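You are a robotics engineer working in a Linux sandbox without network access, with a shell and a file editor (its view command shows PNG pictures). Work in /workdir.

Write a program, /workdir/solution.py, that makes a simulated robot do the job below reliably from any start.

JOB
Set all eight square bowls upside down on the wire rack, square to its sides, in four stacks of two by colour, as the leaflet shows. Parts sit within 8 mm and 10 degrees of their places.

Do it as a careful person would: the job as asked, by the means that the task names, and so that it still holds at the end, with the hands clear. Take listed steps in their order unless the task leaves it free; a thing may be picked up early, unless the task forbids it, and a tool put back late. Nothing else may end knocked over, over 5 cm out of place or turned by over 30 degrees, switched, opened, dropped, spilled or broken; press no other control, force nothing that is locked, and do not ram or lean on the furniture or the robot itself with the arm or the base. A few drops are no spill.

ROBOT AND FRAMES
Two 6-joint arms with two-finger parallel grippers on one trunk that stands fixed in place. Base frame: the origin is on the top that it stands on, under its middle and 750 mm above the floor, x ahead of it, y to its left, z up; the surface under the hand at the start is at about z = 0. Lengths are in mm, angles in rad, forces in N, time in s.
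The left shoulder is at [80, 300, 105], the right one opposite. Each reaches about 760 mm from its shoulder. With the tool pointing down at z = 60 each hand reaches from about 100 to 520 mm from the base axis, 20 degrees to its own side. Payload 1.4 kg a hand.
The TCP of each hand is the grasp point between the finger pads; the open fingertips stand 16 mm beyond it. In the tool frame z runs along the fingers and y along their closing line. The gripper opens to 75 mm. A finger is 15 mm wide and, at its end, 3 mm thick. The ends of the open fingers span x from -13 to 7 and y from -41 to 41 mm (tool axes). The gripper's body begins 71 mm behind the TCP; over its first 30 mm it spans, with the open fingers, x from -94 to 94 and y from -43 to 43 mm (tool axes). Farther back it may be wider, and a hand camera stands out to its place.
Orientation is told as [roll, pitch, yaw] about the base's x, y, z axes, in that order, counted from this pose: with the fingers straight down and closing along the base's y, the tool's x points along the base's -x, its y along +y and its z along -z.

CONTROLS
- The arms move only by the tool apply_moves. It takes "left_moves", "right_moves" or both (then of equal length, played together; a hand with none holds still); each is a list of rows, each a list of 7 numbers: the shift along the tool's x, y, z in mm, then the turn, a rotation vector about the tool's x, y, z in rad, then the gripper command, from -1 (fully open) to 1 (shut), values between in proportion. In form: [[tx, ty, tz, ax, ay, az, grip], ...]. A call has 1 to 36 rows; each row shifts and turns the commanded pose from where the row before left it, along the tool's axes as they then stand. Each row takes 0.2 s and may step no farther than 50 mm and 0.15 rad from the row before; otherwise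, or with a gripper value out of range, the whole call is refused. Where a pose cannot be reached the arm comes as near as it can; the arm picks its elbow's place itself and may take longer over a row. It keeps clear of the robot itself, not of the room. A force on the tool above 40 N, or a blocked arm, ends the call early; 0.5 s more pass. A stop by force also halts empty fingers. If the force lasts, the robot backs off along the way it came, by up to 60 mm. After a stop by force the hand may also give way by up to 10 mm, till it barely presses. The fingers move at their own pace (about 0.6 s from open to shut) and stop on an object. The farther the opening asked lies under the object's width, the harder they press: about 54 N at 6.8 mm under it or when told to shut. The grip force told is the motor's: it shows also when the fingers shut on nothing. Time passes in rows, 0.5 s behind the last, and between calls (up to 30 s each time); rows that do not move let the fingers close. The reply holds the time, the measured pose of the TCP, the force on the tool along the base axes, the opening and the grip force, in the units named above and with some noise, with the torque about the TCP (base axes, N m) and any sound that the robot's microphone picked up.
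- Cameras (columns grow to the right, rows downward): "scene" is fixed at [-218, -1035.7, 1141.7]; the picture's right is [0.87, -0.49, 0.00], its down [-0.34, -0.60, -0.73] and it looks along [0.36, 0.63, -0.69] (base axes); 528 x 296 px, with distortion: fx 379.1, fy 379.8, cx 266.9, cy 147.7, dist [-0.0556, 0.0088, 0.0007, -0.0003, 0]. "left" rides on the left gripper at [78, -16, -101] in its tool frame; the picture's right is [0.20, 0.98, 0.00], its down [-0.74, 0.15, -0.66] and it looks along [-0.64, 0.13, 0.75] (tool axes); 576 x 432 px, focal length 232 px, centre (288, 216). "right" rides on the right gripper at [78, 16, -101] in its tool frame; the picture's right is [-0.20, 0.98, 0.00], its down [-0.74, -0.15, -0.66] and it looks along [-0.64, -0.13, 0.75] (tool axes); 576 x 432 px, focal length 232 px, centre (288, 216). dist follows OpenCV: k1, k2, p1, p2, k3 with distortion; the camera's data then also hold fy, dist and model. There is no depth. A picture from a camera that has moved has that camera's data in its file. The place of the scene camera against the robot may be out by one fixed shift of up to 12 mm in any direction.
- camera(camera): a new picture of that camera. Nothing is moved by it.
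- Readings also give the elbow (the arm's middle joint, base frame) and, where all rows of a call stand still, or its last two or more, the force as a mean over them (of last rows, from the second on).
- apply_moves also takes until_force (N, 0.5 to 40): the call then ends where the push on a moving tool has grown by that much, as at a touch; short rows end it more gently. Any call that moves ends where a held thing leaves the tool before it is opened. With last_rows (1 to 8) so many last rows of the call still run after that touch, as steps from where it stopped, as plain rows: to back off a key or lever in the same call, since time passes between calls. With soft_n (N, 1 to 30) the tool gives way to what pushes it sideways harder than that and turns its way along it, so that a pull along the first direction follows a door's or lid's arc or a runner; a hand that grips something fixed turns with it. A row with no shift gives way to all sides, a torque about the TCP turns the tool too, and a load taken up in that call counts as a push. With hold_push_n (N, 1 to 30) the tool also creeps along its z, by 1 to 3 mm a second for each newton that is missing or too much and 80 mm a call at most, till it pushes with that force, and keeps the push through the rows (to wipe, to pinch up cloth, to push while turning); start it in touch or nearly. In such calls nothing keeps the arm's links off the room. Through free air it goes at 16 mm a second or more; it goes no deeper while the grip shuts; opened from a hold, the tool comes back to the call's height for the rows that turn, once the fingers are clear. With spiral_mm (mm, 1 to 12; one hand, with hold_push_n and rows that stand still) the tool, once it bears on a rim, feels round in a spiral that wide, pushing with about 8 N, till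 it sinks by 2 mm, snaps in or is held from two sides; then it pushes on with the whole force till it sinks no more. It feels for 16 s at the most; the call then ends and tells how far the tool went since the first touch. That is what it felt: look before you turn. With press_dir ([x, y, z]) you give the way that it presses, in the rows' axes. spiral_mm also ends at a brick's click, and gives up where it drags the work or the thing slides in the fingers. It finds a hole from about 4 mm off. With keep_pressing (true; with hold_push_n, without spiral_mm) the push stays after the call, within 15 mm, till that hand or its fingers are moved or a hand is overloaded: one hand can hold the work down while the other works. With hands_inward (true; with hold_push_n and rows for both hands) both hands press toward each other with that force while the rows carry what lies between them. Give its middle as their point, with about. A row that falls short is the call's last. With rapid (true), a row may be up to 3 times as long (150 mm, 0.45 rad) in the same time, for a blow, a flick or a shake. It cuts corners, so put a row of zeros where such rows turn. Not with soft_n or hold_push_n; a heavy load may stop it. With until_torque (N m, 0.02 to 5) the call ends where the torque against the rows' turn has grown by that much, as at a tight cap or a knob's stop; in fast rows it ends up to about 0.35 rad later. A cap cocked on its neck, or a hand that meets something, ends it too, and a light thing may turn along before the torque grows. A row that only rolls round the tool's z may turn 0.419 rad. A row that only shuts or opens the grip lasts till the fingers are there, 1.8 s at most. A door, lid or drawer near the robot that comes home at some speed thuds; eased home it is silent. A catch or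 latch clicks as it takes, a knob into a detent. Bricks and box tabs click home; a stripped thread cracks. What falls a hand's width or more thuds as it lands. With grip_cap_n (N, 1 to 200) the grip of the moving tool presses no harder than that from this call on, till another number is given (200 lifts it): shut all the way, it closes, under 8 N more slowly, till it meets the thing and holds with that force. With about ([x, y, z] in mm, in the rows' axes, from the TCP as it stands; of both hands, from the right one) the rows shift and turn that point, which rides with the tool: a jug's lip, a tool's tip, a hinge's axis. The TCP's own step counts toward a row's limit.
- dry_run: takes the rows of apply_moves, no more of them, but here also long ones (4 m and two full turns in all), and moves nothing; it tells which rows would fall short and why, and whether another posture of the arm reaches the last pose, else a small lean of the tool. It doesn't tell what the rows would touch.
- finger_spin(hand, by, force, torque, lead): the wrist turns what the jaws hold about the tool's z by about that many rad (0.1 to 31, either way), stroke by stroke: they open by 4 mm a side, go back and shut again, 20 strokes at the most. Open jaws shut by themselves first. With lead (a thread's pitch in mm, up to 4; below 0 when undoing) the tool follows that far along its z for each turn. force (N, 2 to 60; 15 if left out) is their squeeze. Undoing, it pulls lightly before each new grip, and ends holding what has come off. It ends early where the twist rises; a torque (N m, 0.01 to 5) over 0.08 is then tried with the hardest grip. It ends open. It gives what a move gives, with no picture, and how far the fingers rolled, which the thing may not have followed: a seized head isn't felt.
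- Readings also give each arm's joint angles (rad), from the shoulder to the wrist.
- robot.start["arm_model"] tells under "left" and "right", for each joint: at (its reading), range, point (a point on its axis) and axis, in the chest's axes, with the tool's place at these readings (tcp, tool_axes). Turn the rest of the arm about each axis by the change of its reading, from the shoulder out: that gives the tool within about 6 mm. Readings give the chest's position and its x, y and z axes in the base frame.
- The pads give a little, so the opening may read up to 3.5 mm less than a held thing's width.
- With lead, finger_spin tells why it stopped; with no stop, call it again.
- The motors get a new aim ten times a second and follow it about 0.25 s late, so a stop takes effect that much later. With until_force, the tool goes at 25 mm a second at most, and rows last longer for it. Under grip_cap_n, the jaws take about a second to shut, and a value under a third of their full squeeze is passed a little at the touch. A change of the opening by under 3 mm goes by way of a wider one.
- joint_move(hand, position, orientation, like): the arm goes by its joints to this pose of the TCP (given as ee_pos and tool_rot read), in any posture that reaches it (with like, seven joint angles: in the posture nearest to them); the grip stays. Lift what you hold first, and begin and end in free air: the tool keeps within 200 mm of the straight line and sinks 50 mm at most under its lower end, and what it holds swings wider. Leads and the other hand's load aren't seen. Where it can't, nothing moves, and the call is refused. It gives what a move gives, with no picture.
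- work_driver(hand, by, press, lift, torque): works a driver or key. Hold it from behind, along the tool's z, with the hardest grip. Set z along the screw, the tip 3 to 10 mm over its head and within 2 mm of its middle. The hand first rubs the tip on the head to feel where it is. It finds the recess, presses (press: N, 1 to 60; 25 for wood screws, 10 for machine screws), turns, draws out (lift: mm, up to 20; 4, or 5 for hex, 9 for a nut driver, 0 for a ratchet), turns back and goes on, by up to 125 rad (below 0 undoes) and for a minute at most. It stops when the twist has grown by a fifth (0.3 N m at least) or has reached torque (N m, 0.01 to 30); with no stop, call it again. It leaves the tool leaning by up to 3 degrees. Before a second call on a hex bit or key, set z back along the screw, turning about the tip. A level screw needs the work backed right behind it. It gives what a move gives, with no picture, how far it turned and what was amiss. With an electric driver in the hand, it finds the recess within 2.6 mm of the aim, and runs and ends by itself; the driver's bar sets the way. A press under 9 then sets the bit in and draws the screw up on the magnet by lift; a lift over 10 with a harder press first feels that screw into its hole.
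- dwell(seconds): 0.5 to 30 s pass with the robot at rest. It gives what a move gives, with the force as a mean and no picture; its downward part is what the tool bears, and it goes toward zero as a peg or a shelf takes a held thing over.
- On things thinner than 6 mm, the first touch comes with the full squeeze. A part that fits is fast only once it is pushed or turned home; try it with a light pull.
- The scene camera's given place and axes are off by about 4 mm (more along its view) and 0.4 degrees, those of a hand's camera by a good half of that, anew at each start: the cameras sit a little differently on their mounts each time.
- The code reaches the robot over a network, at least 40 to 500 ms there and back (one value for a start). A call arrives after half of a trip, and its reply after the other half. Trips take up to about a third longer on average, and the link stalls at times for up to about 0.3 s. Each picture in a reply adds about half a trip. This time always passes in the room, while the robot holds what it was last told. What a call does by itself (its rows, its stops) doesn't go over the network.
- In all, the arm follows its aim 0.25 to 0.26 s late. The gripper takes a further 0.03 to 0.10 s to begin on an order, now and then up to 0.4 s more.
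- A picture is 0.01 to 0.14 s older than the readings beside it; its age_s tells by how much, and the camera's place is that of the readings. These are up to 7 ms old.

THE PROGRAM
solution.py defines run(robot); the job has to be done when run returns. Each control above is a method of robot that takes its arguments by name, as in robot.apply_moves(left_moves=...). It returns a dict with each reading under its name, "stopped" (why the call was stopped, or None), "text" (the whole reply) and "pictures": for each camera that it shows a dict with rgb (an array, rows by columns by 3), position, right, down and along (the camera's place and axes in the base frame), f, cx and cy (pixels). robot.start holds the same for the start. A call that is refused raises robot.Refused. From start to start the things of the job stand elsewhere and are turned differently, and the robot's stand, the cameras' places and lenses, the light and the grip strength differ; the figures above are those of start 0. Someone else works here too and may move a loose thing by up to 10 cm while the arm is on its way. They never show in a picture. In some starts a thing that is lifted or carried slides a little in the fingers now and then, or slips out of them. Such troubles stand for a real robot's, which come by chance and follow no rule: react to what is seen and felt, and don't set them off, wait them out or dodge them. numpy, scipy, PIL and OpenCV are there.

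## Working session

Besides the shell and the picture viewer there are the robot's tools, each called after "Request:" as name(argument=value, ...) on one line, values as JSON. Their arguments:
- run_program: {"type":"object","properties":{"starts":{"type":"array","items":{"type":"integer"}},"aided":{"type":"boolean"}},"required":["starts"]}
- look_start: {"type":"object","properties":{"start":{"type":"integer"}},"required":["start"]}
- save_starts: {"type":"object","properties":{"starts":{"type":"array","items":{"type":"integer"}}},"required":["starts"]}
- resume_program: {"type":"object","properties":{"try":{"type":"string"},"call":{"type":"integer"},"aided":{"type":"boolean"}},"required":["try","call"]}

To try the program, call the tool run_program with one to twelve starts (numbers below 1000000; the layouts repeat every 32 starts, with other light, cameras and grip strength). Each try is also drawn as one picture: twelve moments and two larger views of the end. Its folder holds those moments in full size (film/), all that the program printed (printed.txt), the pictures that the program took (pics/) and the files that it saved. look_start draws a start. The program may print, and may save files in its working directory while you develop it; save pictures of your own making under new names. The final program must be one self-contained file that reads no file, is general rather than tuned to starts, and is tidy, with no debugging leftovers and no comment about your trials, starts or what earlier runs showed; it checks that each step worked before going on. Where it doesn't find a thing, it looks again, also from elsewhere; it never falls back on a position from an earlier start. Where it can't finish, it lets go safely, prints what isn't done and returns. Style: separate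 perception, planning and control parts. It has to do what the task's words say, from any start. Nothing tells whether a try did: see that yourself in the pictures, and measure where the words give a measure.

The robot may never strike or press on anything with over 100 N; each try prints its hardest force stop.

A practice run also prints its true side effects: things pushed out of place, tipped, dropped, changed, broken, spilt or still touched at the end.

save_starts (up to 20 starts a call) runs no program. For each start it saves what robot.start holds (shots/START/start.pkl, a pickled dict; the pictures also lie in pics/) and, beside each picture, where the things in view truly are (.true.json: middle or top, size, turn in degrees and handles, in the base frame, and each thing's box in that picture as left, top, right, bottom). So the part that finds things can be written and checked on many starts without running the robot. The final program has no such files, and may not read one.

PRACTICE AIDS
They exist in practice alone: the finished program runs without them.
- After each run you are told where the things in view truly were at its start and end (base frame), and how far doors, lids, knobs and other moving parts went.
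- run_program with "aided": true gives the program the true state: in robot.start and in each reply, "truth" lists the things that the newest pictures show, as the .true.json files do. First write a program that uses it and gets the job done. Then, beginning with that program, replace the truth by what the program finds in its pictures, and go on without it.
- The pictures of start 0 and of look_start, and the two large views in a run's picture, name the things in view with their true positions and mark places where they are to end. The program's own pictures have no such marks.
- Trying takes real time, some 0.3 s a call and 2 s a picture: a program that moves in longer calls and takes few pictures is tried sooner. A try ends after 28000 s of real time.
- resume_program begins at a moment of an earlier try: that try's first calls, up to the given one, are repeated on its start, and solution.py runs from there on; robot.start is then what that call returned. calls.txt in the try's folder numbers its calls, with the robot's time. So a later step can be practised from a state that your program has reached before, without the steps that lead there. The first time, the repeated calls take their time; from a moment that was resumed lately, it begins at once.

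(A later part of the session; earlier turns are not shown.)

```bash
cd /workdir; cat src/e1_space.py src/e2_plans.py
```

```text
# ----------------------------------------------------------------------------
# Planning
# ----------------------------------------------------------------------------

WORKSPACE = np.array([(-160, -720), (700, 720)])
TRUNK_RADIUS = 55.0
LEAFLET_LEAN, LEAFLET_HEIGHT = 0.35, 300.0
RESTS = {hand: np.array([(side * swing, -0.35, 1.5, 1.2, 0, 0) for swing in (0, 0.6, 1.2)])
         for hand, side in zip(HANDS, (1, -1))}
BOWL_BALLS = np.c_[lattice((-24, 0, 24), (-24, 0, 24), [3]), [25.0] * 9]


def box_distance(points, low, high):
    beyond = np.maximum(np.asarray(low) - points, points - np.asarray(high))
    return np.linalg.norm(np.maximum(beyond, 0), axis=-1) + np.minimum(beyond.max(axis=-1), 0)


def ball_distance(points, middles, radii):
    squares = (points ** 2).sum(-1)[..., None] - 2 * points @ np.swapaxes(middles, -1, -2) \
        + (middles ** 2).sum(-1)[..., None, :]
    return (np.sqrt(np.maximum(squares, 0)) - radii).min(axis=-1)


def gap_between(balls, others):
    """The least distance between two sets of middles and radii."""
    return (ball_distance(balls[0], *others) - balls[1]).min(axis=-1)


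def efforts(poses):
    """The lengths of the steps along tool poses, in rows at an easy pace."""
    distances, angles = apart(poses[..., :-1, :, :], poses[..., 1:, :, :])
    return np.maximum(distances / 36, angles / 6.3)


def bowl_distance(points, pose):
    """About how far points are from a bowl, taken as solid."""
    x, y, z = np.moveaxis(carry(inverse(pose), points), -1, 0)
    out = np.cbrt(np.abs(x * x * x) + np.abs(y * y * y)) - np.clip(42 + 0.35 * z, 33, 48)
    up = np.abs(z) - BOWL_HEIGHT / 2
    return np.hypot(np.maximum(out, 0), np.maximum(up, 0)) + np.minimum(np.maximum(out, up), 0)


def rack_distance(points, pose):
    """How far points are from the rack, with the room under its deck taken as solid."""
    points = np.abs(carry(inverse(pose), points))
    return np.minimum(box_distance(points, (-999, -999, -999), (*RACK_HALF, RACK_BARS[2, 1, 2])),
                      box_distance(points, RACK_BARS[0, 0] * [1, 1, 0] - [0, 3, 0], RACK_BARS[0, 1]))


def hand_load(limb, opening, load=None):
    """Balls that cover a hand, and a bowl at that pose in it."""
    balls = hand_balls(limb.name, opening)
    return balls if load is None else np.vstack([balls, np.c_[carry(load, BOWL_BALLS[:, :3]), BOWL_BALLS[:, 3]]])


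class Space:
    """The room that one arm has. Bowls that it is to ignore are left out; the other arm would stand aside."""

    def __init__(self, world, limb, on_hand, ignoring=(), floor=0.0):
        self.model, self.on_hand, self.rack = limb.model, on_hand, world.rack
        self.floor = floor if world.rack is not None else RACK_BARS[0, 1, 2]
        bowls = [bowl for bowl in world.bowls if bowl not in ignoring and bowl.holder is not limb]
        self.bowls = [bowl.pose for bowl in bowls if bowl.pose[2, 3] + BOWL_HEIGHT / 2 > floor]
        other = world.other(limb)
        joints = RESTS[other.name][-1] if other in ignoring else other.joints
        middles, radii = other.model.balls(joints, hand_load(other, other.width))
        self.balls = np.vstack([other.model.base - [0, 0, 30], middles]), np.r_[70, radii]
        # The leaflet stands behind the things of the job, so the arms keep to the near side of them.
        far = world.rack_guess[0, 3] + (40 if world.rack is None else RACK_HALF[0])
        self.far = [max([far] + [bowl.pose[0, 3] + 50 for bowl in world.bowls
                                 if bowl.holder is None and side * bowl.pose[1, 3] > 0]) + 15 for side in (1, -1)]

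    def distance(self, points):
        """How far points are from the nearest thing above the floor."""
        x, y, z = np.moveaxis(points, -1, 0)
        behind = np.where(y > 0, *self.far) + LEAFLET_LEAN * np.minimum(z, LEAFLET_HEIGHT) - x
        gaps = [np.maximum(behind, z - LEAFLET_HEIGHT), np.hypot(x, y) - TRUNK_RADIUS,
                -box_distance(points[..., :2], *WORKSPACE), ball_distance(points, *self.balls)]
        gaps += [bowl_distance(points, pose) for pose in self.bowls]
        if self.rack is not None:
            gaps.append(rack_distance(points, self.rack))
        return np.min(gaps, axis=0)

    def room(self, joints):
        """For each posture, the least gap in mm between the arm and anything else."""
        middles, radii = self.model.balls(np.nan_to_num(joints), self.on_hand)
        floor = self.floor * (np.arange(len(radii)) >= 2)
        gap = (np.minimum(self.distance(middles), middles[..., 2] - floor) - radii).min(axis=-1)
        hand, base = middles[..., ARM_BALLS:, :], self.model.base
        for own, radius in ((base - [0, 0, 30], 50), (middles[..., :1, :], 30), (middles[..., 1:2, :], 30)):
            gap = np.minimum(gap, (np.linalg.norm(hand - own, axis=-1) - radii[ARM_BALLS:]).min(axis=-1) - radius)
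        wrist = middles[..., ARM_BALLS - 1, :2] - base[:2]
        ahead = wrist[..., 0] * np.cos(joints[..., 0]) + wrist[..., 1] * np.sin(joints[..., 0])
        return np.nan_to_num(np.minimum(gap, ahead - 55), nan=-100.0)

    def ease(self, tools, least_room=3.0):
        """For rows of tool poses, how easily the arm takes all of them: about 1 at best, under 0 if it cannot."""
        joints = self.model.joints(tools)
        slack = self.model.slack(joints).min(axis=-1)
        room = np.full(slack.shape, -100.0)
        room[slack > 0.05] = self.room(joints[slack > 0.05]).min(axis=-1)
        shares = np.minimum([(slack - 0.05) / 0.2, (room - least_room) / 25], 1.5)
        return np.where(shares.min(axis=0) > 0, 0.8 * np.minimum(shares.min(axis=0), 1) + 0.15 * shares.mean(axis=0), -9)

    def route(self, start, goal, random, margin=35.0):
        """Postures that lead from start to goal with as much room as can be had, and the room that they lack."""
        low, high = self.model.low + 0.06, self.model.high - 0.06
        shares = np.linspace(0, 1, 28)[:, None]
        bows = np.sin(np.pi * shares * [1, 2, 3]) / [1, 2, 3]
        direct = start + shares * (goal - start)
        ends = self.room(np.array([start, goal]))
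        wanted = np.minimum(margin, np.minimum(ends[0] + 250 * shares, ends[1] + 250 * (1 - shares)))[:, 0]

        def judge(bends):
            paths = np.clip(direct + bows @ bends, np.minimum(low, direct), np.maximum(high, direct))
            lack = np.maximum(wanted - self.room(paths), 0)
            length = np.linalg.norm(np.diff(paths, axis=-2) * [3, 3, 2, 1, 1, 0.6], axis=-1).sum(-1)
            return length + 0.02 * (lack ** 2).mean(-1) + 0.1 * lack.max(-1), lack.max(-1), paths

        best, width = np.zeros((3, 6)), np.full((3, 6), 0.4)
        for trial in range(14):
            if (trial == 0 or trial > 3) and judge(best)[1] < 4:
                break
            bends = np.concatenate([best[None], best + width * random.standard_normal((60, 3, 6))])
            elite = bends[np.argsort(judge(bends)[0])[:8]]
            best, width = elite[0], 0.5 * width + 0.45 * elite.std(axis=0)
        _, lack, path = judge(best)
        return path, max(lack, 12 - ends[1])
FAR, CLEAR, NEAR = 70.0, 45.0, 25.0
TIPS = (0.0, 0.12, 0.24, 0.36)


class Grasp:
    """A tool's pose in a bowl's frame, the way back from there, and how far the tool tips on that way."""

    def __init__(self, by_base, tool, back, tip=0.0, flaw=0.0):
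        self.by_base, self.tool, self.back, self.tip = by_base, tool, np.asarray(back, float), tip
        self.flaw = flaw + 0.5 * tip
        self.opening, self.closing = (WIDE_OPEN, 67.0) if by_base else (36.0, 0.0)
        self.held = self.at(3.5 if by_base else 0.0)

    def at(self, gap):
        gap = np.asarray(gap, float)
        return frame(pos=gap[..., None] * self.back) @ self.tool @ turn(y=-self.tip * np.maximum(gap, 0) / FAR)

    @property
    def way(self):
        return self.at([0, NEAR, CLEAR, FAR])

    def holds(self, width):
        return 69 < width < 74.6 if self.by_base else 1.2 < width < 9

    def firm(self, width):
        """The base tapers, so the wider a grip on it, the farther it can slide."""
        return self.holds(width) and (width > 72.6 or not self.by_base)


def as_held(bowl, way=None):
    """The grasp as it is now seen on a held bowl, with its own or another's way back."""
    way = way or bowl.grasp
    return Grasp(bowl.grasp.by_base, inverse(bowl.local), way.back, way.tip)


def withdrawal(tool):
    """The poses by which opened fingers leave a wall that they pinched: straight back, then back and up."""
    return [tool @ shift(z=-40), shift(z=25) @ tool @ shift(z=-85)]


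def wall_grasps():
    """Pinches of a wall just under the rim, with the fingers along its slope."""
    grasps = []
    for quarter, side, slant in itertools.product(QUARTERS, (0, np.pi), (0.1, -0.25, -0.6)):
        wall = quarter @ shift(0, 44.5, 18) @ turn(x=-0.3)
        tool = wall @ frame(TOOL_DOWN) @ turn(z=side) @ turn(y=slant)
        grasps.append(Grasp(False, tool, wall[:3, 2], flaw=0.04 * side + 0.15 * (slant > 0)))
    return grasps


def base_grasps(slant=0.7, depth=16.5):
    """Grips across the base, with the tips as far up the wall as the open fingers go. The slant gives the reach."""
    tool = shift(z=depth - BOWL_HEIGHT / 2) @ turn(y=-slant) @ shift(-4, 0, -15)
    return [Grasp(True, quarter @ tool, (0, 0, -1), tip) for quarter in QUARTERS for tip in TIPS]


WALL_GRASPS, BASE_GRASPS = wall_grasps(), base_grasps()


class Planner:
    """Chooses what to do next, and the poses to do it in."""

    def __init__(self, world):
        self.world = world
        self.random = np.random.default_rng(0)

    def placer(self, bowl):
        """The arm that reaches this bowl's stack."""
        return self.world.limbs["left" if STACKS[bowl.colour][1] > 0 else "right"]

    def place(self, colour, layer):
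        return self.world.rack @ resting(*STACKS[colour], DECK + layer * NESTING, 0.0, False)

    def misfit(self, bowl, layer):
        """How far a bowl is off its place in that layer; up to 1 is well within what the job allows."""
        place = self.place(bowl.colour, layer)
        step = step_between(place, alike(bowl.pose, place))
        return max(np.linalg.norm(step[:3]) / 5.5, abs(step[2]) / (NESTING / 2), np.linalg.norm(step[3:]) / 0.12)

    def stack(self, colour):
        """The bowls that sit in their places in one stack, from the bottom up."""
        bowls = sorted((b for b in self.world.bowls if b.colour == colour and self.world.on_rack(b)),
                       key=lambda b: b.pose[2, 3])
        stack = []
        for bowl in bowls:
            bowl.placed = self.misfit(bowl, len(stack)) < (1.3 if bowl.placed else 1.0)
            if bowl.placed:
                stack.append(bowl)
        return stack

    def undone(self):
        return [(colour, layer) for colour, layer in ORDER if len(self.stack(colour)) <= layer]

    def due(self):
        """The colour of the leaflet's next step for which there is a bowl."""
        counts = {colour: sum(b.colour == colour for b in self.world.bowls) for colour in STACKS}
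        return next((colour for colour, layer in self.undone() if counts[colour] > layer), None)

    def astray(self):
        """The bowls that lie on the rack out of place, the highest first."""
        bowls = [b for b in self.world.bowls if self.world.on_rack(b) and b not in self.stack(b.colour)]
        return sorted(bowls, key=lambda b: -b.pose[2, 3])

    def is_next(self, bowl):
        return self.due() == bowl.colour and not self.astray()

    def seat(self, bowl):
        """Where a held bowl is to come to rest: on the lower one of its stack, or just clear of its neighbours."""
        stack = self.stack(bowl.colour)
        if stack:
            return shift(z=NESTING) @ stack[-1].levelled(DECK)
        x, y = STACKS[bowl.colour]
        return self.world.rack @ resting(1.035 * x, y, DECK, 0.0, False)

    def route(self, limb, start, goal):
        """Postures that take an arm and its load to a goal, above all that lies on the table."""
        bowl = self.world.held_by(limb)
        space = Space(self.world, limb, hand_load(limb, limb.width, bowl and bowl.local), floor=BOWL_HEIGHT + 5)
        for _ in range(3):
            path, lack = space.route(start, goal, self.random)
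            if lack < 18:
                return path
        raise NoWay(f"the {limb.name} arm has no free way")

    def gap_to_other(self, limb, joints, others):
        """For postures of an arm, their distance from the other arm in any of its postures."""
        other = self.world.other(limb)
        balls = limb.model.balls(joints, hand_load(limb, WIDE_OPEN))
        busy, sizes = other.model.balls(np.atleast_2d(others), hand_load(other, WIDE_OPEN))
        return gap_between(balls, (busy.reshape(-1, 3), np.tile(sizes, len(busy))))

    def rest(self, limb, clear_of):
        """A folded posture, swung aside as far as the other arm's postures call for."""
        rests = RESTS[limb.name]
        return rests[np.argmax(np.minimum(self.gap_to_other(limb, rests, clear_of), 70))]

    def viewpoint(self, limb, target, distance, slope, unlike=(), clear_of=None):
        """A posture in which the camera sees a target from about so far and so steeply, unlike those given."""
        count, random = 5000, self.random
        far = distance * random.uniform(0.85, 1.25, count)
        steep = np.clip(slope + random.uniform(-0.3, 0.3, count), 0, np.pi / 2)
        sights = shift(*target) @ turn(z=random.uniform(-np.pi, np.pi, count)) @ turn(y=np.pi / 2 + steep) \
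            @ turn(z=random.uniform(-np.pi, np.pi, count)) @ shift(z=-far)
        joints = limb.model.joints(sights @ turn(x=-0.42) @ inverse(limb.mount))
        keep = limb.model.slack(joints) > 0.12
        joints, sights, far, steep = joints[keep], sights[keep], far[keep], steep[keep]
        space = Space(self.world, limb, hand_load(limb, WIDE_OPEN), floor=BOWL_HEIGHT + 5)
        room = space.room(joints)
        if clear_of is not None:
            room = np.minimum(room, self.gap_to_other(limb, joints, clear_of) - 70)
        rays = target + np.linspace(0.25, 0.9, 6)[:, None] * (sights[:, None, :3, 3] - target)
        blocked = np.maximum(25 - space.distance(rays).min(axis=-1), 0)
        cost = 3 * np.abs(far / distance - 1) + 3 * np.abs(steep - slope) + 0.03 * blocked \
            + 0.25 * np.abs(joints - limb.joints).max(axis=-1) + 0.05 * np.maximum(45 - room, 0) + 99 * (room < 25)
        if len(unlike):
            cost -= 1.5 * np.minimum(np.linalg.norm(joints[:, None] - np.array(unlike), axis=-1).min(axis=-1), 1.5)
        if not len(cost) or cost.min() > 50:
            raise NoWay(f"the {limb.name} hand finds no place to look from")
        return joints[cost.argmin()]

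    def rack_viewpoint(self, limb, unlike=(), clear_of=None):
        return self.viewpoint(limb, carry(self.world.rack_guess, (0, 0, DECK)), 320, 0.87, unlike, clear_of)

    def spots_to_search(self, points):
        """Spots all over the table and the rack, those near the points first."""
        spots = np.vstack([lattice(np.arange(130, 620, 120), np.arange(-600, 601, 120), [BOWL_HEIGHT / 2]),
                           carry(self.world.rack, lattice((-50, 50), (-90, 90), [DECK + BOWL_HEIGHT / 2]))])
        return spots[np.argsort(np.linalg.norm(spots[:, None] - np.array(points), axis=-1).min(axis=1))]

    def nested(self, pose):
        """The bowls that one at this pose lies in or on so closely that fingers fit round both."""
        return [bowl for bowl in self.world.bowls if apart(bowl.pose, pose)[0] < 2.5 * NESTING]

    def grasp_merits(self, limb, bowl, poses, ignoring=()):
        """The grasps that suit a bowl lying at these poses, and their merits for each pose."""
        grasps = WALL_GRASPS if poses[0, 2, 2] > -0.2 else BASE_GRASPS
        space = Space(self.world, limb, hand_load(limb, grasps[0].opening), [bowl, *self.nested(poses[0]), *ignoring])
        merits = space.ease(poses[:, None, None] @ np.array([grasp.way for grasp in grasps]))
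        return grasps, merits - np.array([grasp.flaw for grasp in grasps])

    def picks(self, bowl):
        """The merits of the arms and grasps that could take up a bowl."""
        placer = self.placer(bowl)
        best = self.world.other(placer) if bowl.mouth_up else placer
        options = {}
        for limb in self.world.limbs.values():
            grasps, merits = self.grasp_merits(limb, bowl, bowl.pose[None], [self.world.other(limb)])
            for grasp, merit in zip(grasps, merits[0]):
                if merit > -1:
                    glare = max((bowl.pose @ grasp.tool @ limb.mount)[0, 2], 0)
                    options[limb, grasp] = merit + 0.6 * (limb is best) - 0.1 * glare - 0.4 * bowl.tried.count(grasp)
        return options

    def pick(self, bowl):
        options = self.picks(bowl)
        return max(options, key=options.get)

    def next_bowl(self):
        """The bowl to take up: one that is astray on the rack, else one that is due, else one in the way of those."""
        world = self.world
        free = [bowl for bowl in world.bowls if not any(world.covers(upper, bowl) for upper in world.bowls)]
        wanted = self.astray() or [b for b in world.bowls if b.colour == self.due() and not world.on_rack(b)]
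        merits = {bowl: max(self.picks(bowl).values(), default=-9) for bowl in wanted if bowl in free}
        if max(merits.values(), default=-9) > -9:
            return max(merits, key=merits.get)
        for bowl in sorted(free, key=lambda b: apart(b.pose, wanted[0].pose)[0]):
            if apart(bowl.pose, wanted[0].pose)[0] < 180 and self.picks(bowl):
                return bowl
        raise Setback(f"neither hand can take the {wanted[0].colour} bowl")

    def can_grip(self, limb, bowl, grasp):
        space = Space(self.world, limb, hand_load(limb, grasp.opening), [bowl])
        return space.ease((bowl.pose @ grasp.way)[None], 0.0)[0] > -1

    def crowding(self, pose, bowl):
        """Whether another bowl lies too near a pose on the table."""
        return any(apart(other.pose, pose)[0] < 112 for other in self.world.bowls if other is not bowl)

    def ways_down(self, limb, grasp, poses):
        """The ways in which a bowl held so could be set down, and their merits for each of these poses."""
        ways = [Grasp(grasp.by_base, grasp.tool, (0, 0, np.sign(poses[0, 2, 2])), tip) for tip in TIPS]
        ignoring = [self.world.other(limb), self.world.held_by(self.world.other(limb)), *self.nested(poses[0])]
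        space = Space(self.world, limb, hand_load(limb, grasp.opening), ignoring)
        merits = space.ease(poses[:, None, None] @ np.array([way.way for way in ways]), 0.0)
        return ways, merits - np.array([way.flaw for way in ways])

    def way_to_seat(self, limb, bowl, grasp):
        """The seat, turned as suits the hand, and the way down to it."""
        seats = self.seat(bowl) @ QUARTERS
        ways, merits = self.ways_down(limb, grasp, seats)
        if merits.max() < -1:
            raise NoWay(f"the {limb.name} hand cannot reach the {bowl.colour} stack")
        seat, way = np.unravel_index(merits.argmax(), merits.shape)
        return seats[seat], ways[way]

    def spot(self, limb, bowl):
        """A free pose on the table, and the way down to it, from where the arm that needs the bowl can take it."""
        placer, mouth_up = self.placer(bowl), not bowl.grasp.by_base
        taker = self.world.other(placer) if mouth_up else placer
        x, y, yaw = self.random.uniform((90, -520, -np.pi), (560, 520, np.pi), (6000, 3)).T
        space = Space(self.world, limb, None, [self.world.other(limb)])
        free = np.minimum(space.distance(np.c_[x, y, 0 * x + 30]), np.hypot(x - limb.model.base[0], y - limb.model.base[1]) - 70)
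        poses = resting(x, y, 0.0, yaw, mouth_up)[free > 72]
        free = free[free > 72]
        ways, merits = self.ways_down(limb, as_held(bowl), poses)
        first = np.minimum(merits.max(axis=1), 0.8) + np.minimum(free, 110) / 80 \
            - np.linalg.norm(poses[:, :3, 3] - taker.model.base, axis=1) / 1500
        chosen = np.argsort(-first)[:120]
        second = self.grasp_merits(taker, bowl, poses[chosen], [self.world.other(taker)])[1].max(axis=1)
        best = chosen[np.argmax(first[chosen] + 1.5 * second)]
        if merits[best].max() < -1:
            raise Setback(f"there is no spot to set the {bowl.colour} bowl down")
        return poses[best], ways[merits[best].argmax()]

    def hand_over(self, giver, bowl):
        """Where a pinched bowl changes hands: just above its seat, as low and flat as the arms allow.

        Gives that pose, the seat and the other hand's grasp.
        """
        taker, random = self.world.other(giver), self.random
        grasps = [grasp for grasp in BASE_GRASPS if not grasp.tip]
        held, reaching = np.array([grasp.held for grasp in grasps]), np.array([grasp.at([0, FAR]) for grasp in grasps])
        seats = self.seat(bowl) @ QUARTERS
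        giving = Space(self.world, giver, hand_load(giver, bowl.grasp.opening), [taker])
        taking = Space(self.world, taker, hand_load(taker, WIDE_OPEN), [giver, bowl, *self.nested(seats[0])])
        choices = np.argwhere(taking.ease(seats[:, None, None] @ np.array([g.at([0, NEAR]) for g in grasps]), 0.0) > -1)
        if not len(choices):
            raise NoWay(f"the {taker.name} hand cannot reach the {bowl.colour} stack")

        def turning(steps, chosen, shares):
            """The bowl's poses on its way to just above the seat, which it reaches at a share of 0."""
            steps, ends = shares[:, None] * steps[:, None], seats[chosen[:, 0], None] @ shift(z=-NEAR)
            rots = Rotation.from_rotvec(steps[..., 3:].reshape(-1, 3)).as_matrix().reshape(len(steps), -1, 3, 3)
            return frame(rots @ ends[..., :3, :3], ends[..., :3, 3] + steps[..., :3])

        def costs(steps, chosen):
            poses = turning(steps, chosen, np.array([1.0, 0.7, 0.4, 0.0]))
            pinch = poses[:, 0] @ inverse(bowl.local)
            gives = giver.model.joints(np.stack([pinch, *withdrawal(pinch), shift(z=CLEAR) @ pinch], 1))
            takes = taker.model.joints(np.concatenate([poses[:, :1] @ reaching[chosen[:, 1]],
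                                                       poses[:, 1:] @ held[chosen[:, 1], None]], 1))
            slack = np.minimum(giver.model.slack(gives).min(axis=1), taker.model.slack(takes).min(axis=1))
            cost, ok = 500 - 50 * slack, np.flatnonzero(slack > 0.05)[:600]
            poses, gives, takes, steps = poses[ok], gives[ok], takes[ok], steps[ok]
            rims = BOWL_SHAPE[-64::4] @ np.swapaxes(poses[..., :3, :3], -1, -2) + poses[..., None, :3, 3]
            pinching, withdrawn = (giver.model.balls(gives[:, k], giving.on_hand) for k in (0, 2))
            rooms = [giving.room(gives).min(axis=1) - 17, taking.room(takes[:, :4]).min(axis=1) - 12,
                     (giving.distance(rims[:, :3]).min(axis=-1) - [16, 10, 7]).min(axis=1),
                     gap_between(taker.model.balls(takes[:, 0], taking.on_hand), pinching) - 5,
                     gap_between(taker.model.balls(takes[:, 4], taking.on_hand), withdrawn) - 15,
                     ball_distance(rims.reshape(len(ok), 64, 3), *withdrawn).min(axis=1) - 12,
                     100 * (slack[ok] - 0.13)]
            cost[ok] = np.linalg.norm(steps[:, :3], axis=1) / 15 + 1.5 * np.linalg.norm(steps[:, 3:], axis=1) \
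                + 4 * np.arccos(-poses[:, 0, 2, 2]) + 0.5 * np.maximum(-poses[:, 0, 0, 2], 0) \
                + (np.minimum(rooms, 0) ** 2).sum(axis=0) / 8
            return cost

        steps = random.uniform((-60, -50, 0, -1.4, -1.4, -0.9), (30, 50, 170, 1.4, 1.4, 0.9), (12000, 6))
        chosen = random.choice(choices, len(steps))
        for width in (1.0, 1.0, 0.7, 0.5, 0.4, 0.3, 0.2, 0.1, 0.0):
            cost = costs(steps, chosen)
            top = np.resize(np.argsort(cost)[:20], 300)
            jitter = width * random.standard_normal((300, 6)) * [15, 15, 15, 0.15, 0.15, 0.15]
            jitter[:20] = 0
            steps, chosen = steps[top] + jitter, chosen[top]
        if cost.min() > 25:
            raise NoWay(f"the hands cannot pass the {bowl.colour} bowl between them")
        self.last_cost = cost.min()
        return turning(steps[:1], chosen[:1], np.ones(1))[0, 0], seats[chosen[0, 0]], grasps[chosen[0, 1]]
```

```bash
cd /workdir; cat src/g1_arm.py src/g2_job.py
```

```text
# ----------------------------------------------------------------------------
# Control
# ----------------------------------------------------------------------------

SLOW, BRISK = 0.4, 1.5


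class Arm:
    """Moves one arm. The command leads the joints by their sag and play, so that they arrive in spite of both."""

    PLAY = np.array([3, 4, 8, 7, 5, 4]) * 1e-3
    SPEEDING_UP = 0.45

    def __init__(self, robot, world, limb):
        self.robot, self.world, self.limb = robot, world, limb
        self.command, self.sag = None, np.zeros(6)
        self.opening = WIDE_OPEN

    def call(self, control, **arguments):
        try:
            reply = getattr(self.robot, control)(**arguments)
        except self.robot.Refused as refusal:
            self.command = None
            raise Setback(f"a move of the {self.limb.name} arm was refused: {refusal}") from None
        for limb in self.world.limbs.values():
            limb.note(reply)
        if reply["stopped"] or "out of reach" in reply["text"]:
            self.command = None
        if reply["stopped"]:
            raise Setback(f"the {self.limb.name} arm was stopped: {reply['stopped']}")

    def take_stock(self):
        """Rows count from the commanded pose. If that is not known, a move to where the hand is sets it."""
        if self.command is not None:
            return
        joints = self.limb.joints
        pose = self.limb.told.pose(joints)
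        rot = pose[:3, :3] @ TOOL_DOWN
        yaw = np.arctan2(rot[1, 0], rot[0, 0])
        rest = turn(z=-yaw)[:3, :3] @ rot
        angles = [np.arctan2(-rest[1, 2], rest[1, 1]), np.arctan2(-rest[2, 0], rest[0, 0]), yaw]
        try:
            self.call("joint_move", hand=self.limb.name, position=pose[:3, 3].tolist(),
                      orientation=[float(angle) for angle in angles], like=self.limb.angles)
        except Setback as setback:
            print(setback)
        self.command = joints

    def play(self, commands):
        """Commands postures one by one, each a row."""
        told = self.limb.told
        commands = np.clip(commands, told.low + 0.005, told.high - 0.005)
        grip = 1 - 2 * self.opening / WIDE_OPEN
        for part in np.array_split(commands, (len(commands) + 35) // 36):
            self.take_stock()
            poses = told.pose(np.vstack([self.command, part]))
            rows = [step.tolist() + [grip] for step in step_between(poses[:-1], poses[1:])]
            self.command = part[-1]
            self.call("apply_moves", **{self.limb.name + "_moves": rows}, rapid=bool(efforts(poses).max() > 1.3))
            if np.abs(part[-1] - self.limb.joints).max() > 0.15:
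                self.command = None
                raise Setback(f"the {self.limb.name} arm did not follow")

    def steer(self, postures):
        """Brings the joints to postures, each a row, and learns how they sag there."""
        self.take_stock()
        commands, heading, idle = [], np.zeros(6), self.command - self.limb.joints
        for posture, change in zip(postures, np.diff(np.vstack([self.limb.joints, postures]), axis=0)):
            heading = np.where(np.abs(change) > 3e-4, np.sign(change), heading)
            commands.append(posture + np.where(heading == 0, idle, self.sag + self.PLAY * heading))
        self.play(commands)
        if self.command is not None:
            sag = np.clip(self.command - self.limb.joints - self.PLAY * heading, -0.03, 0.03)
            self.sag = np.where(heading == 0, self.sag, sag)

    def follow(self, path, paces=BRISK):
        """Moves through postures, to each at its pace, easing in and out."""
        self.take_stock()
        path = np.vstack([self.limb.joints, path])
        fine = np.vstack([np.linspace(a, b, 6, endpoint=False) for a, b in zip(path, path[1:])] + [path[-1]])
        lengths = efforts(self.limb.told.pose(fine)) + 1e-6
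        marks = np.r_[0, np.cumsum(lengths)]
        limits = np.r_[0, np.repeat(np.broadcast_to(paces, len(path) - 1), 6)[:-1], 0]
        speeds = np.sqrt((limits ** 2 + 2 * self.SPEEDING_UP * np.abs(marks[:, None] - marks)).min(axis=1))
        times = np.r_[0, np.cumsum(2 * lengths / (speeds[1:] + speeds[:-1]))]
        ticks = np.linspace(0, times[-1], int(times[-1]) + 2)[1:]
        self.steer(np.array([np.interp(ticks, times, joint) for joint in fine.T]).T)

    def line(self, goals):
        """Postures that take the tool along straight lines."""
        shares = np.linspace(0, 1, 7)[1:, None]
        lines = [stepped(a, shares * step_between(a, b)) for a, b in zip((self.limb.tool, *goals), goals)]
        path = self.limb.model.joints(np.concatenate(lines))
        if np.isnan(path).any() or self.limb.model.slack(path[-1]) < -0.02:
            raise Setback(f"the {self.limb.name} arm cannot reach that far")
        return path

    def glide(self, *goals):
        self.follow(self.line(goals), SLOW)

    def settle(self, goal, within, tries=3):
        """Works the tool up to a pose near by."""
        for _ in range(tries):
            distance, angle = apart(self.limb.tool, goal)
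            if distance > within or angle > within:
                self.steer(self.limb.model.joints(goal)[None])

    def grip(self, opening):
        if opening != self.opening:
            self.take_stock()
            self.opening = opening
            self.play([self.command])
class Job:
    """Does the job step by step, each chosen from what is known of the world at that moment."""

    MOST_STEPS = 120

    def __init__(self, robot):
        self.robot = robot
        self.world = World(robot.start)
        self.planner = Planner(self.world)
        self.limbs = list(self.world.limbs.values())
        self.arms = {limb: Arm(robot, self.world, limb) for limb in self.limbs}
        self.grasps, self.ways_out = {}, {}
        self.search_from = [limb.tool[:3, 3] for limb in self.limbs]
        self.inspected = False

    def way_out(self, limb):
        """What is left of the straight way by which a hand leaves a tight place."""
        way = self.ways_out[limb]
        passed = len(way) > 1 and apart(limb.tool, way[-1])[0] < apart(way[0], way[-1])[0]
        return way[1:] if passed else way

    def back_out(self, limb):
        way = self.way_out(limb)
        del self.ways_out[limb]
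        self.arms[limb].glide(*way)

    def travel(self, limb, joints):
        arm = self.arms[limb]
        if limb in self.ways_out:
            leaving = arm.line(self.way_out(limb))
            route = self.planner.route(limb, leaving[-1], joints)
            del self.ways_out[limb]
            arm.follow(np.vstack([leaving, route]), np.repeat([1.5 * SLOW, BRISK], [len(leaving), len(route)]))
        elif np.abs(joints - limb.joints).max() > 0.03:
            arm.follow(self.planner.route(limb, limb.joints, joints))

    def come_near(self, limb, pose, grasp):
        """Goes to where the last, straight stretch to a bowl's pose begins."""
        self.travel(limb, limb.model.joints(pose @ grasp.at(FAR)))
        self.ways_out[limb] = list(pose @ grasp.at([NEAR, FAR]))

    def make_room(self, limb, tools=None):
        """Folds the other arm away, clear of these poses of the tool."""
        other = self.world.other(limb)
        postures = limb.joints if tools is None else np.vstack([limb.joints, limb.model.joints(tools)])
        self.travel(other, self.planner.rest(other, postures))

    def view(self, limb):
        return HandView(self.robot.camera(camera=limb.name)["pictures"][limb.name], limb, self.world.other(limb))

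    def look(self, limb, bowl=None):
        """Takes a picture, and tells whether a bowl was found in it."""
        return bowl in self.world.sight_bowls(self.view(limb), bowl)

    def watch(self, limb, unlike=(), clear_of=None):
        """Finds the rack and what is on it, from another place if the first does not show it."""
        unlike = list(unlike)
        for _ in range(4):
            self.travel(limb, self.planner.rack_viewpoint(limb, unlike, clear_of))
            view = self.view(limb)
            if self.world.sight_rack(view) or self.world.sight_rack(view, widely=True):
                self.world.sight_bowls(view)
                return
            unlike.append(limb.joints)
        raise Setback("the rack is not to be seen")

    def calibrate(self):
        """Lets each hand see the rack in several postures."""
        for limb in self.limbs:
            self.arms[limb].follow(RESTS[limb.name][:1])
        for limb in self.limbs:
            postures = []
            self.make_room(limb)
            for _ in range(4):
                self.watch(limb, unlike=postures)
                postures.append(limb.joints)

    def inspect(self):
        """Looks at the rack with both hands, the one that is farther ahead first."""
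        for limb in sorted(self.limbs, key=lambda limb: -limb.tool[0, 3]):
            self.watch(limb)
        self.inspected = True

    def search(self):
        """Looks the table over, from where the missing bowls are likeliest outward."""
        world, postures = self.world, []
        for _ in range(2):
            spots = self.planner.spots_to_search(self.search_from)
            while len(spots) and world.missing():
                limb = world.limbs["left" if spots[0, 1] > 0 else "right"]
                self.make_room(limb)
                try:
                    self.travel(limb, self.planner.viewpoint(limb, spots[0], 340, 1.05, postures))
                except NoWay:
                    spots = spots[1:]
                    continue
                postures.append(limb.joints)
                view = self.view(limb)
                if spots[0, 2] > DECK:
                    world.sight_rack(view)
                world.sight_bowls(view)
                spots = spots[1:][~view.in_plain_sight(spots[1:])]
        self.search_from = []

    def approach(self, limb, bowl, grasp):
        """Brings the open fingers round a bowl, looking twice on the way. Gives the bowl's pose."""
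        arm, pose = self.arms[limb], bowl.pose
        arm.grip(grasp.opening)
        self.come_near(limb, pose, grasp)
        for gap, leeway in ((NEAR, 16), (0.0, 7)):
            if not self.look(limb, bowl):
                bowl.misses += 1
                if bowl.misses > 2 and bowl.holder is None and bowl in self.world.bowls:
                    self.world.forget(bowl)
                raise Setback(f"the {bowl.colour} bowl is not seen where it was")
            planned, pose = pose, alike(bowl.pose, pose)
            if max(apart(pose, planned)) > leeway:
                raise Setback(f"the {bowl.colour} bowl lies elsewhere than planned")
            self.ways_out[limb][0] = pose @ grasp.at(NEAR)
            arm.glide(pose @ grasp.at(gap))
            if gap or not grasp.by_base:
                arm.settle(pose @ grasp.at(gap), 2.0)
        return pose

    def grip(self, limb, bowl, grasp):
        """Closes the fingers on a bowl; a grip on the base that feels shallow is taken again, deeper."""
        arm = self.arms[limb]
        bowl.tried.append(grasp)
        pose = self.approach(limb, bowl, grasp)
        self.grasps[limb] = grasp
        for deeper in (2.5, 5.0, None):
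            arm.grip(grasp.closing)
            if grasp.firm(limb.width) or not deeper and grasp.holds(limb.width - 2.5):
                bowl.local, bowl.holder, bowl.grasp = inverse(grasp.held), limb, grasp
                bowl.support, bowl.placed, bowl.tried, bowl.misses = None, False, [], 0
                return pose
            arm.grip(grasp.opening)
            if not (grasp.by_base and deeper):
                break
            arm.glide(pose @ grasp.at(-deeper))
        raise Setback(f"the fingers found no hold on the {bowl.colour} bowl")

    def check_hold(self, limb, bowl, view=None):
        """Feels and sees how a bowl sits in the fingers."""
        if not bowl.grasp.holds(limb.width):
            raise Setback(f"the {bowl.colour} bowl has slipped")
        self.world.track(view or self.view(limb), bowl)

    def take(self, bowl):
        """Takes up a bowl that lies on the table or on the rack."""
        limb, grasp = self.planner.pick(bowl)
        self.make_room(limb, bowl.pose @ grasp.way)
        self.inspected = self.inspected and not self.world.on_rack(bowl)
        self.grip(limb, bowl, grasp)
        self.back_out(limb)
        self.check_hold(limb, bowl)

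    def hand_over(self, giver, bowl, pose, grasp):
        """Turns a pinched bowl's base to the other hand, which takes it and draws it off the opened fingers."""
        taker, pinch = self.world.other(giver), bowl.grasp
        self.make_room(giver, pose @ inverse(bowl.local))
        self.travel(giver, giver.model.joints(pose @ inverse(bowl.local)))
        self.check_hold(giver, bowl)
        if not self.planner.can_grip(taker, bowl, grasp):
            bowl.tried.append(grasp)
            raise Setback(f"the {bowl.colour} bowl has slid in the fingers")
        pose = self.grip(taker, bowl, grasp)
        self.ways_out[taker] = [pose @ frame(pos=-CLEAR * pinch.back) @ grasp.held]
        self.arms[giver].grip(pinch.opening)

    def let_go(self, limb, bowl, pose):
        """Opens the fingers on a bowl that is just above that pose, and draws them back."""
        bowl.local, bowl.doubt, bowl.holder, bowl.sightings = pose, doubt(3, 4), None, 0
        self.arms[limb].grip(bowl.grasp.opening)
        self.back_out(limb)

    def set_down(self, limb, bowl):
        """Sets a held bowl on the table, for the hand that needs it."""
        pose, way = self.planner.spot(limb, bowl)
        self.make_room(limb, pose @ way.way)
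        self.come_near(limb, pose, way)
        view = self.view(limb)
        self.check_hold(limb, bowl, view)
        self.world.sight_bowls(view)
        if self.planner.crowding(pose, bowl):
            raise Setback("something is in the way on the table")
        self.arms[limb].glide(*pose @ as_held(bowl, way).at([NEAR, 3.0]))
        self.let_go(limb, bowl, pose)
        bowl.support = 0.0
        self.look(limb, bowl)

    def stack(self, limb, bowl, seat, way):
        """Sets a bowl that is held by its base on its place. That grip is slight, so this is done without delay."""
        arm = self.arms[limb]
        self.inspected = False
        self.come_near(limb, seat, way)
        view = self.view(limb)
        self.check_hold(limb, bowl, view)
        if not self.world.rack_unchanged(view):
            self.watch(self.world.other(limb), clear_of=limb.joints)
        planned, seat, way = seat @ way.tool, alike(self.planner.seat(bowl), seat), as_held(bowl, way)
        if not self.planner.is_next(bowl) or max(apart(planned, seat @ way.tool)) > 16:
            raise Setback(f"the {bowl.colour} bowl or what is on the rack has shifted")
        self.ways_out[limb][0] = seat @ way.at(NEAR)
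        goal = seat @ way.at(9.0 if self.planner.stack(bowl.colour) else 4.0)
        arm.glide(seat @ way.at(CLEAR), goal)
        arm.settle(goal, 2.5, tries=2)
        self.let_go(limb, bowl, seat)
        self.inspect()

    def pass_on(self, bowl):
        """Takes a held bowl to its place if it can go there now, else to the table."""
        planner, placer = self.planner, self.planner.placer(bowl)
        if planner.is_next(bowl) and bowl.grasp.by_base == (bowl.holder is placer) and len(bowl.tried) < 3:
            try:
                if bowl.holder is not placer:
                    self.hand_over(bowl.holder, bowl, *planner.hand_over(bowl.holder, bowl))
                return self.stack(placer, bowl, *planner.way_to_seat(placer, bowl, as_held(bowl)))
            except NoWay as setback:
                print(setback)
                self.recover()
        return self.set_down(bowl.holder, bowl)

    def step(self):
        """Does what is next; tells whether there was anything."""
        world, planner = self.world, self.planner
        held = [bowl for bowl in world.bowls if bowl.holder is not None]
        self.search_from += world.lost
        world.lost = []
        if held:
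            self.pass_on(held[0])
        elif not self.inspected:
            self.inspect()
        elif world.missing() and self.search_from:
            self.search()
        elif planner.astray() or planner.due():
            self.take(planner.next_bowl())
        else:
            return False
        return True

    def recover(self):
        """After a setback: notes what has dropped, and gets the hands out of tight places."""
        for limb, grasp in self.grasps.items():
            bowl = self.world.held_by(limb)
            if bowl is not None and not grasp.holds(limb.width):
                print(f"the {bowl.colour} bowl has left the fingers")
                self.world.forget(bowl)
                self.inspected = False
            if self.world.held_by(limb) is None:
                self.arms[limb].grip(grasp.opening)
        for limb in list(self.ways_out):
            self.back_out(limb)

    def attempt(self, action):
        """Does something and recovers if it fails; gives its result, or True after a setback."""
        try:
            return action()
        except Setback as setback:
            print(setback)
        for _ in range(3):
            try:
                self.recover()
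                break
            except Setback as setback:
                print(setback)
        return True

    def finish(self):
        for bowl in self.world.bowls:
            if bowl.holder is not None:
                self.attempt(lambda: self.set_down(bowl.holder, bowl))
        for limb in self.limbs:
            self.attempt(lambda: self.make_room(limb))
        undone = ORDER if self.world.rack is None else self.planner.undone()
        for colour, layer in undone:
            print(f"not done: the {('lower', 'upper')[layer]} {colour} bowl is not in its place")
        if not undone:
            print("all eight bowls are in their places")

    def run(self):
        for _ in range(3):
            if not self.attempt(self.calibrate):
                self.inspected = True
                break
        for _ in range(self.MOST_STEPS):
            if self.world.rack is None or not self.attempt(self.step):
                break
        self.finish()


def run(robot):
    Job(robot).run()
```

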